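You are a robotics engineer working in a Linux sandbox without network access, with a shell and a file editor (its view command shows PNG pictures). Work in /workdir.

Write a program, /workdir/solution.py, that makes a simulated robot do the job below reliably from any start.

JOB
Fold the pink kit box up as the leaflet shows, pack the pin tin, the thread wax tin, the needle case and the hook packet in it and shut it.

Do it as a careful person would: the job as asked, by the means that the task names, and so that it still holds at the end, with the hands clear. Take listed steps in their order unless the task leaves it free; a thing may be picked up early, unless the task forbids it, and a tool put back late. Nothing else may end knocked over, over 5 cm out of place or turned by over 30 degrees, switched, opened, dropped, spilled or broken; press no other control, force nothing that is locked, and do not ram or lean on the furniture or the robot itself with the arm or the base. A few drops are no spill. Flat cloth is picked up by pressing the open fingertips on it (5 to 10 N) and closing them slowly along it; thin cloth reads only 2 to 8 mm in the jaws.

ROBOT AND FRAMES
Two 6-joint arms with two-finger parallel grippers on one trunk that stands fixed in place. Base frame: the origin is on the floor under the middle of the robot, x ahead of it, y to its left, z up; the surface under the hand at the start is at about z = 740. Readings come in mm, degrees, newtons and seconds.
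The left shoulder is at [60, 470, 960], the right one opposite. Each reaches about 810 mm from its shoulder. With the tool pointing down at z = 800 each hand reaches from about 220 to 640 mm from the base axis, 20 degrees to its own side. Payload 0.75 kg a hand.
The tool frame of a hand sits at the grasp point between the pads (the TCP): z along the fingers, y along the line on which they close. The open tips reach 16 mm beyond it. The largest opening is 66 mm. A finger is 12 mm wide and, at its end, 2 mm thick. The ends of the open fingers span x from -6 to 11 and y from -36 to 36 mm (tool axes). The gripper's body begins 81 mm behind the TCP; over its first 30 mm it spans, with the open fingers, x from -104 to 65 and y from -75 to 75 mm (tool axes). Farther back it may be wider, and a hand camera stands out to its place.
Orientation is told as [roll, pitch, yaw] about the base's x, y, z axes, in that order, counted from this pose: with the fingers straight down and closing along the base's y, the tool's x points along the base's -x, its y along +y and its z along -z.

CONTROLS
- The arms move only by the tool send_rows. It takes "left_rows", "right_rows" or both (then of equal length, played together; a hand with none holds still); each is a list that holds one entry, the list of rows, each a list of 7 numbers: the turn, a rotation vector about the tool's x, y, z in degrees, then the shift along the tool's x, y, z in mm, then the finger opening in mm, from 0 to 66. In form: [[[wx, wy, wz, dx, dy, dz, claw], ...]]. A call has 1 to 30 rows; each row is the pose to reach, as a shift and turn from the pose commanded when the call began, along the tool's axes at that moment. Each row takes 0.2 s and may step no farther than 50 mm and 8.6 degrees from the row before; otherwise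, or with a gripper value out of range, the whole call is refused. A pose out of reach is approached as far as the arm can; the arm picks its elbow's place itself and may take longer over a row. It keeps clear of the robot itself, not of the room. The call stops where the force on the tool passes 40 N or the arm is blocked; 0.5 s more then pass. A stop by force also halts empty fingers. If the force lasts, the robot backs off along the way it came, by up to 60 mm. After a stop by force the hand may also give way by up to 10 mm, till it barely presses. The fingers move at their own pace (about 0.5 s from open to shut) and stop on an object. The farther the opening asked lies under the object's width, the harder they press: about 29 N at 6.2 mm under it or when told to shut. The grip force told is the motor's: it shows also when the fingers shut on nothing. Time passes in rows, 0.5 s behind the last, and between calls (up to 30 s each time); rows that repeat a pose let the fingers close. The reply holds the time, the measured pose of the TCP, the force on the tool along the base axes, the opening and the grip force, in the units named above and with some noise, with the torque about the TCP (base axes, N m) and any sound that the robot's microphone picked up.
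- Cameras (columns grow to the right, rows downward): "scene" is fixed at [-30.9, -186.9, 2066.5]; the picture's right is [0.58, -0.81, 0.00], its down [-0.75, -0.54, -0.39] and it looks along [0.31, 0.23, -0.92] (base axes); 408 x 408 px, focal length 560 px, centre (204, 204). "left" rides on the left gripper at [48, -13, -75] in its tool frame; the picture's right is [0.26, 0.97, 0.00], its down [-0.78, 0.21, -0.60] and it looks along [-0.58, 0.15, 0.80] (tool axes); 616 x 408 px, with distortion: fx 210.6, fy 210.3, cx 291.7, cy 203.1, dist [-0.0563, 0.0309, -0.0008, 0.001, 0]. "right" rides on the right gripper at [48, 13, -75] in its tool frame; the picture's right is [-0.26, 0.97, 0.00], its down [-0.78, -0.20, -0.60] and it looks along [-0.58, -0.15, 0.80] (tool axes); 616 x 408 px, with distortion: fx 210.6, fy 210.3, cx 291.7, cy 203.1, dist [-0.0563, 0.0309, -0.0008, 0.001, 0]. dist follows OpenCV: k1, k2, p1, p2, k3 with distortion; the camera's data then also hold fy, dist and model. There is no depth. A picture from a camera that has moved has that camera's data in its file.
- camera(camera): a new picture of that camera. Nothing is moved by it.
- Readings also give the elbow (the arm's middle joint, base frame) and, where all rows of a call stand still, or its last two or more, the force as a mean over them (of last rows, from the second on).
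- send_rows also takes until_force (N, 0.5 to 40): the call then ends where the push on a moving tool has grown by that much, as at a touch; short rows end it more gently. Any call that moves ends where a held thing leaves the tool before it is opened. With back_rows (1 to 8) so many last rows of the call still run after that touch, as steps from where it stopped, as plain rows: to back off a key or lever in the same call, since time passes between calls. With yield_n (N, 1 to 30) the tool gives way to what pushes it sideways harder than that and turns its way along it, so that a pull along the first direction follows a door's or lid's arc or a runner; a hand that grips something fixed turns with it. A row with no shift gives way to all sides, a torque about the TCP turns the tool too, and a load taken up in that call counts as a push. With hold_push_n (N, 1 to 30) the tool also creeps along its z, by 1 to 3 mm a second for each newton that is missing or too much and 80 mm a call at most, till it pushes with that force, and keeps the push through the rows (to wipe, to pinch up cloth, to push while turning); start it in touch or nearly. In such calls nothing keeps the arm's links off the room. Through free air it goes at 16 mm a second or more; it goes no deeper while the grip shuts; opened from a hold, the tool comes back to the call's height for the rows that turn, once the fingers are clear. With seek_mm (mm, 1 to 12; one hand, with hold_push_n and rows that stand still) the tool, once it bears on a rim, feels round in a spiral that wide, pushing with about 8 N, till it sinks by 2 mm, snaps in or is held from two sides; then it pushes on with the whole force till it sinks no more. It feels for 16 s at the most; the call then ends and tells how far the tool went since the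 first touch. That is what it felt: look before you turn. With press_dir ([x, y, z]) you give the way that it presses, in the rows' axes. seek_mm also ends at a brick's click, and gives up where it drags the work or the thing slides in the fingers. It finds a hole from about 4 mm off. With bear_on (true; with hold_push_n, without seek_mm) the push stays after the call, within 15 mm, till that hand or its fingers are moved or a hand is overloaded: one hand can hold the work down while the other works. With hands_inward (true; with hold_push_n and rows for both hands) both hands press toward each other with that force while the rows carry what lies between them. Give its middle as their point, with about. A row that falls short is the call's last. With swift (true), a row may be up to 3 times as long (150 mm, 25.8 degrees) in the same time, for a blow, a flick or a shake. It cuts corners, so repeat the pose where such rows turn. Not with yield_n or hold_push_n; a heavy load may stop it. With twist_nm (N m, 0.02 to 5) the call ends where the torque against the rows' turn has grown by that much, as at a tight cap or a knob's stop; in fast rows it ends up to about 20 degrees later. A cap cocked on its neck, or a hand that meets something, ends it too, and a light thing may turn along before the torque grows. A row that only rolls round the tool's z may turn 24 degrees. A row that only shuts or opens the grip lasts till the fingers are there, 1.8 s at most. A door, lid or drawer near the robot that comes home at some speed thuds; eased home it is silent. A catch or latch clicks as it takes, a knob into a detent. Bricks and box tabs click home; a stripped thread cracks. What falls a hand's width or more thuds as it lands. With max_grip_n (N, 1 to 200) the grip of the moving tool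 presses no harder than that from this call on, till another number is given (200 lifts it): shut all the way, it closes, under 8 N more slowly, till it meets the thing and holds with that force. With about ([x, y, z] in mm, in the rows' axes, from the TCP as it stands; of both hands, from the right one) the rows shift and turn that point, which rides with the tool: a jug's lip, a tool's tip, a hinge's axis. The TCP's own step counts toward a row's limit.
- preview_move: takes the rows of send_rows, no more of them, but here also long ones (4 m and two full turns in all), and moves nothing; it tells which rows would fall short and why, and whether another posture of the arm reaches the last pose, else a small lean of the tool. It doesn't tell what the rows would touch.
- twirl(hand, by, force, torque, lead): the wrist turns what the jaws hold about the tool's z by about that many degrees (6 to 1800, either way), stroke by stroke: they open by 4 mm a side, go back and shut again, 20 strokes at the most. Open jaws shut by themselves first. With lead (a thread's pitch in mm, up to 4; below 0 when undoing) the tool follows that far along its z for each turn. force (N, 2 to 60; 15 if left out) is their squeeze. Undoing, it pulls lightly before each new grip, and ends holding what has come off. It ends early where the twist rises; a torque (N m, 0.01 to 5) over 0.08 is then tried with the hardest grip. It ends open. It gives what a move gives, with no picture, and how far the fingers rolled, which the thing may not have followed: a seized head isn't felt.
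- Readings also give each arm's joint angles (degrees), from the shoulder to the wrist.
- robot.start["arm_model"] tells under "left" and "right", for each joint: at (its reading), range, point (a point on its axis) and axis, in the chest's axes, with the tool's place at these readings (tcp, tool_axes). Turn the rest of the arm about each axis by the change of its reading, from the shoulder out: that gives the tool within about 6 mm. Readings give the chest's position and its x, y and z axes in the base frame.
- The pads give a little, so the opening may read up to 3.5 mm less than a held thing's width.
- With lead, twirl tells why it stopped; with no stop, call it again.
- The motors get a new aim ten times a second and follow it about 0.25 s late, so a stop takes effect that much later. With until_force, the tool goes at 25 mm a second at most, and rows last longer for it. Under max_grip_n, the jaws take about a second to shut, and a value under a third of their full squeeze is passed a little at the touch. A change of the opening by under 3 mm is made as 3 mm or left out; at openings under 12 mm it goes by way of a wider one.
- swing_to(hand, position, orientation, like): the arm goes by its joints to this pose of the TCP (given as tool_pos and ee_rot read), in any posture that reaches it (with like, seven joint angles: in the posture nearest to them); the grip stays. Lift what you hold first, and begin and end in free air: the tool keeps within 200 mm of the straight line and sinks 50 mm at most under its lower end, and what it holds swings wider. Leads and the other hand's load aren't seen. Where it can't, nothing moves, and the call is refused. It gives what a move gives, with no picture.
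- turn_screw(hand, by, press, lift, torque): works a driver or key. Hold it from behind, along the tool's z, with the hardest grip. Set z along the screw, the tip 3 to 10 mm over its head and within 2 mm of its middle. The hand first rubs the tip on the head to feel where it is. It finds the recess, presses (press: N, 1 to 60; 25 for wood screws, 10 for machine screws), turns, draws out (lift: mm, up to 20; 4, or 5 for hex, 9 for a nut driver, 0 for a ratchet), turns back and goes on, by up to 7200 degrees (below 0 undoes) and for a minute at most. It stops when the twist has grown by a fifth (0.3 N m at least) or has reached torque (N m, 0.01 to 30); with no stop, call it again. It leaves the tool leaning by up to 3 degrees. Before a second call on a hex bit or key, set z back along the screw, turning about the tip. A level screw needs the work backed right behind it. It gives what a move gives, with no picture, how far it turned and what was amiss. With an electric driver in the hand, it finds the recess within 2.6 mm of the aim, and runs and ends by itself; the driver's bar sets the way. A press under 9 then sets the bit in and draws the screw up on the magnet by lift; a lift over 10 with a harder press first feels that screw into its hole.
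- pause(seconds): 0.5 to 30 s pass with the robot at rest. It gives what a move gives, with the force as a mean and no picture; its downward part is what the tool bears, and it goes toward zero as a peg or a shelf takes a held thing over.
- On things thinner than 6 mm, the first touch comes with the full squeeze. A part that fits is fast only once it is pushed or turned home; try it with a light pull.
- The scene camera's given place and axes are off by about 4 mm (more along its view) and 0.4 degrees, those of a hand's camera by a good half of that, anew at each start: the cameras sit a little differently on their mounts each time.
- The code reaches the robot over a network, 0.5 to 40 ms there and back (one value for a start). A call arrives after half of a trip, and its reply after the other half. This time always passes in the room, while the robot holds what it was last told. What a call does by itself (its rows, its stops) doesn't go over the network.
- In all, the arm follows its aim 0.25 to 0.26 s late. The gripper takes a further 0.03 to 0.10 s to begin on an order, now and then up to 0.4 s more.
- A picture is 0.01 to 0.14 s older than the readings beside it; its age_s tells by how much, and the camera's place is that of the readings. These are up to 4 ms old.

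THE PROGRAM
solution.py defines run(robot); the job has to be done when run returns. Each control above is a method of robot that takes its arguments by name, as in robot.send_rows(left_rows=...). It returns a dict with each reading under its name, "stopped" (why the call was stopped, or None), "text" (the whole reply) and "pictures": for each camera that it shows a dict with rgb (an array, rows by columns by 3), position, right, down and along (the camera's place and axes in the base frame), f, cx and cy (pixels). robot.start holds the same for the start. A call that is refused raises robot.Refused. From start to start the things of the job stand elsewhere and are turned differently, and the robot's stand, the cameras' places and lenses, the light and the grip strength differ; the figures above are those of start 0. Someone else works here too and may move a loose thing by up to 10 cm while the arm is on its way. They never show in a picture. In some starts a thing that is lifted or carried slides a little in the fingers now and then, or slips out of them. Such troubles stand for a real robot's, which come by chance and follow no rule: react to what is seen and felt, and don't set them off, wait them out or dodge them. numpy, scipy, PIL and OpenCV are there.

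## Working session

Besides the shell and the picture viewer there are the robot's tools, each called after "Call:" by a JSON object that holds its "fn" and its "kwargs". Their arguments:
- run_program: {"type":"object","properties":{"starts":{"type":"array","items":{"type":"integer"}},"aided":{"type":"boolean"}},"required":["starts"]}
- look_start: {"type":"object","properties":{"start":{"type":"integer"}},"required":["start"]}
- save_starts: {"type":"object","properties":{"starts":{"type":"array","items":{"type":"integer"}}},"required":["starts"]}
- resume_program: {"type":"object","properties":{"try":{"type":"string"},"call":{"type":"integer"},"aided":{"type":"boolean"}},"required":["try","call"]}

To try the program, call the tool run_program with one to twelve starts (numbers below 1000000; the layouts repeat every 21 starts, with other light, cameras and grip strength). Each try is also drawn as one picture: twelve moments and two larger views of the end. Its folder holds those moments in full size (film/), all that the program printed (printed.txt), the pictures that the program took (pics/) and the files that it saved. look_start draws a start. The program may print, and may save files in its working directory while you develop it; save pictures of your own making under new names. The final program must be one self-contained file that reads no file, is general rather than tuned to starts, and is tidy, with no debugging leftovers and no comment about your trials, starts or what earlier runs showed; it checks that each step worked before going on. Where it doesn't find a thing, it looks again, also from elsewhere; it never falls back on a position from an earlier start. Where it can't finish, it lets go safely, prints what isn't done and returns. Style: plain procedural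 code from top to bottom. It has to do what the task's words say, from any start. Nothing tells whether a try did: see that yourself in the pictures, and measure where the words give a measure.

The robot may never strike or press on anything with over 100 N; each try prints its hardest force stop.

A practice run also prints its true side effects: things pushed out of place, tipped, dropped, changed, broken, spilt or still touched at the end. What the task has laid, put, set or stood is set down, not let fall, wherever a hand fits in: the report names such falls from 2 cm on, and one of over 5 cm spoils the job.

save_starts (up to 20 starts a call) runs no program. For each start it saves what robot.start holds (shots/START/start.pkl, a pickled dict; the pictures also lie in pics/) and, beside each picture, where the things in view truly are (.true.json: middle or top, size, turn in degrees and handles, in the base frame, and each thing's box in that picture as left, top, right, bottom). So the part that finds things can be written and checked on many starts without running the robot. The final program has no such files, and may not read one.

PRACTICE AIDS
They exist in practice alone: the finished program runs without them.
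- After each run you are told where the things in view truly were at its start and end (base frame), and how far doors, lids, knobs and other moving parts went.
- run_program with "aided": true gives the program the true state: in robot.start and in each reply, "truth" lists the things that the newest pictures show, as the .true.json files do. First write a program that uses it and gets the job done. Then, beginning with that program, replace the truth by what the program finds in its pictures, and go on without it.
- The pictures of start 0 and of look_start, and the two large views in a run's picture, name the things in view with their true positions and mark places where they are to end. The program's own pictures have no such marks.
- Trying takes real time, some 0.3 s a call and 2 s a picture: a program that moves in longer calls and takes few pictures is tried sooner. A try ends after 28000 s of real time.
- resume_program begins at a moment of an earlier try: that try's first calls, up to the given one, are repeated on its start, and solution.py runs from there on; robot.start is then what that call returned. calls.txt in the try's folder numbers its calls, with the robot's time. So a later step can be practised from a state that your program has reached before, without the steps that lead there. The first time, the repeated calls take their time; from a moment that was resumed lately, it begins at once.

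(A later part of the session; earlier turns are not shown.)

View /workdir/view/ends119.png

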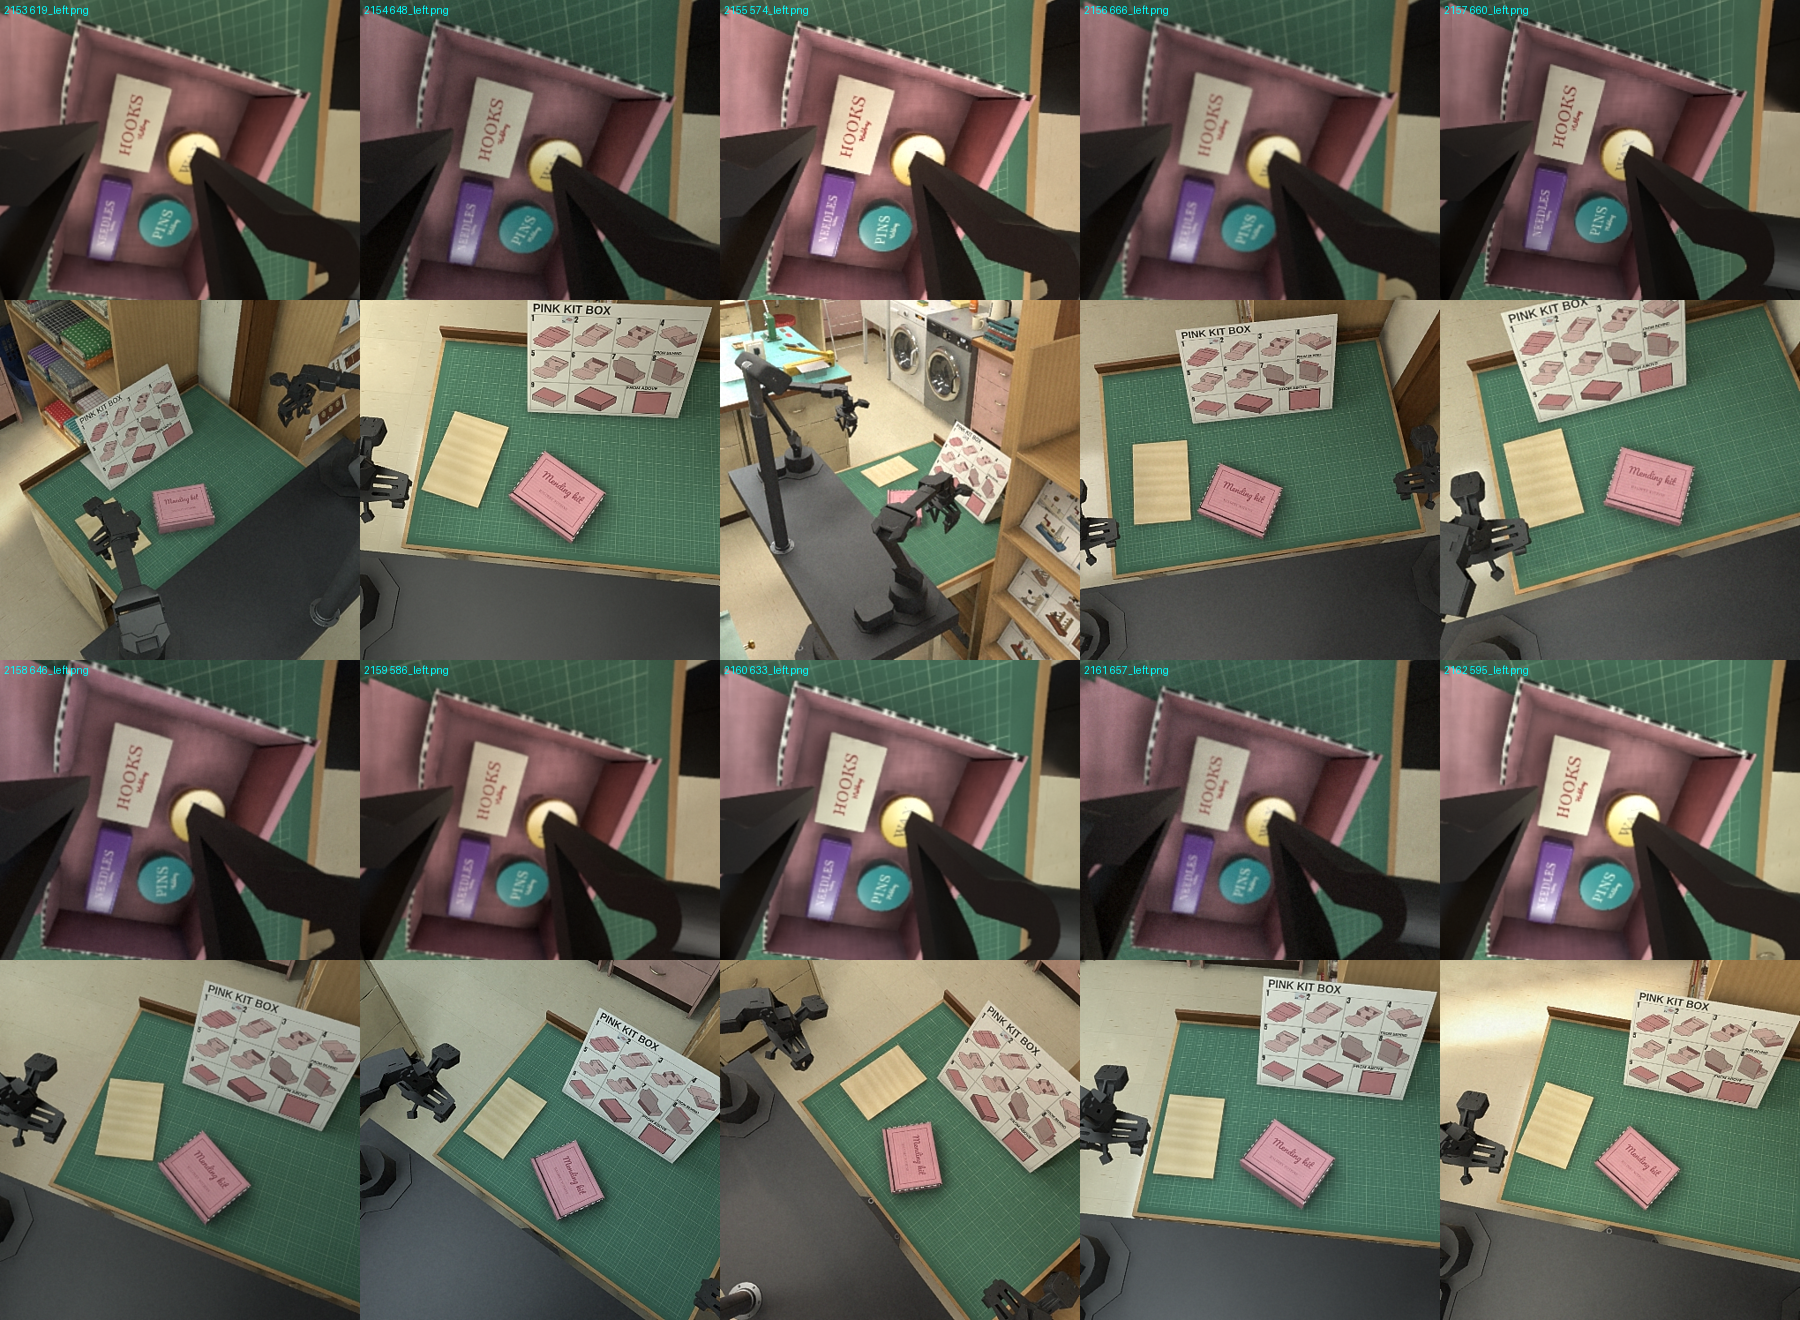

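View /workdir/view/slip2156.png

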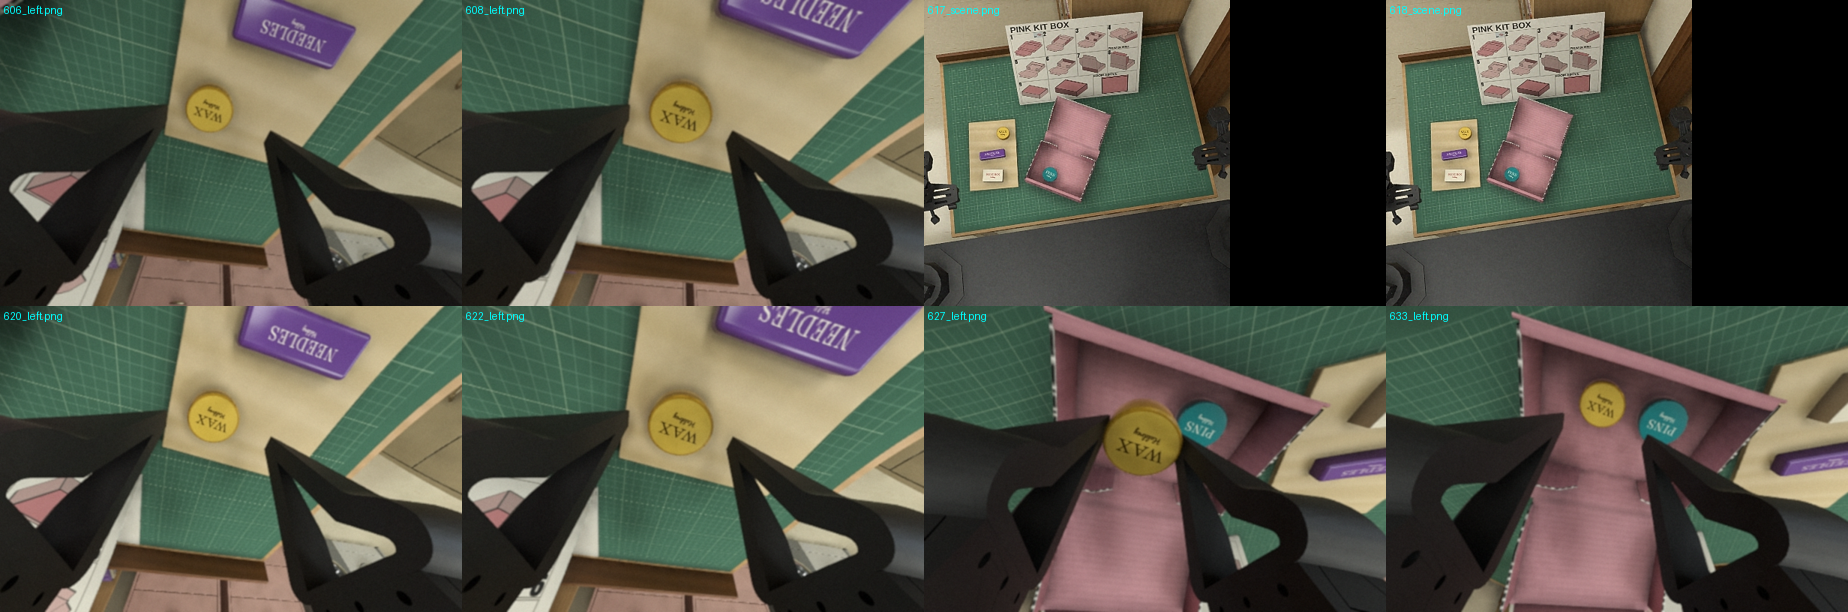

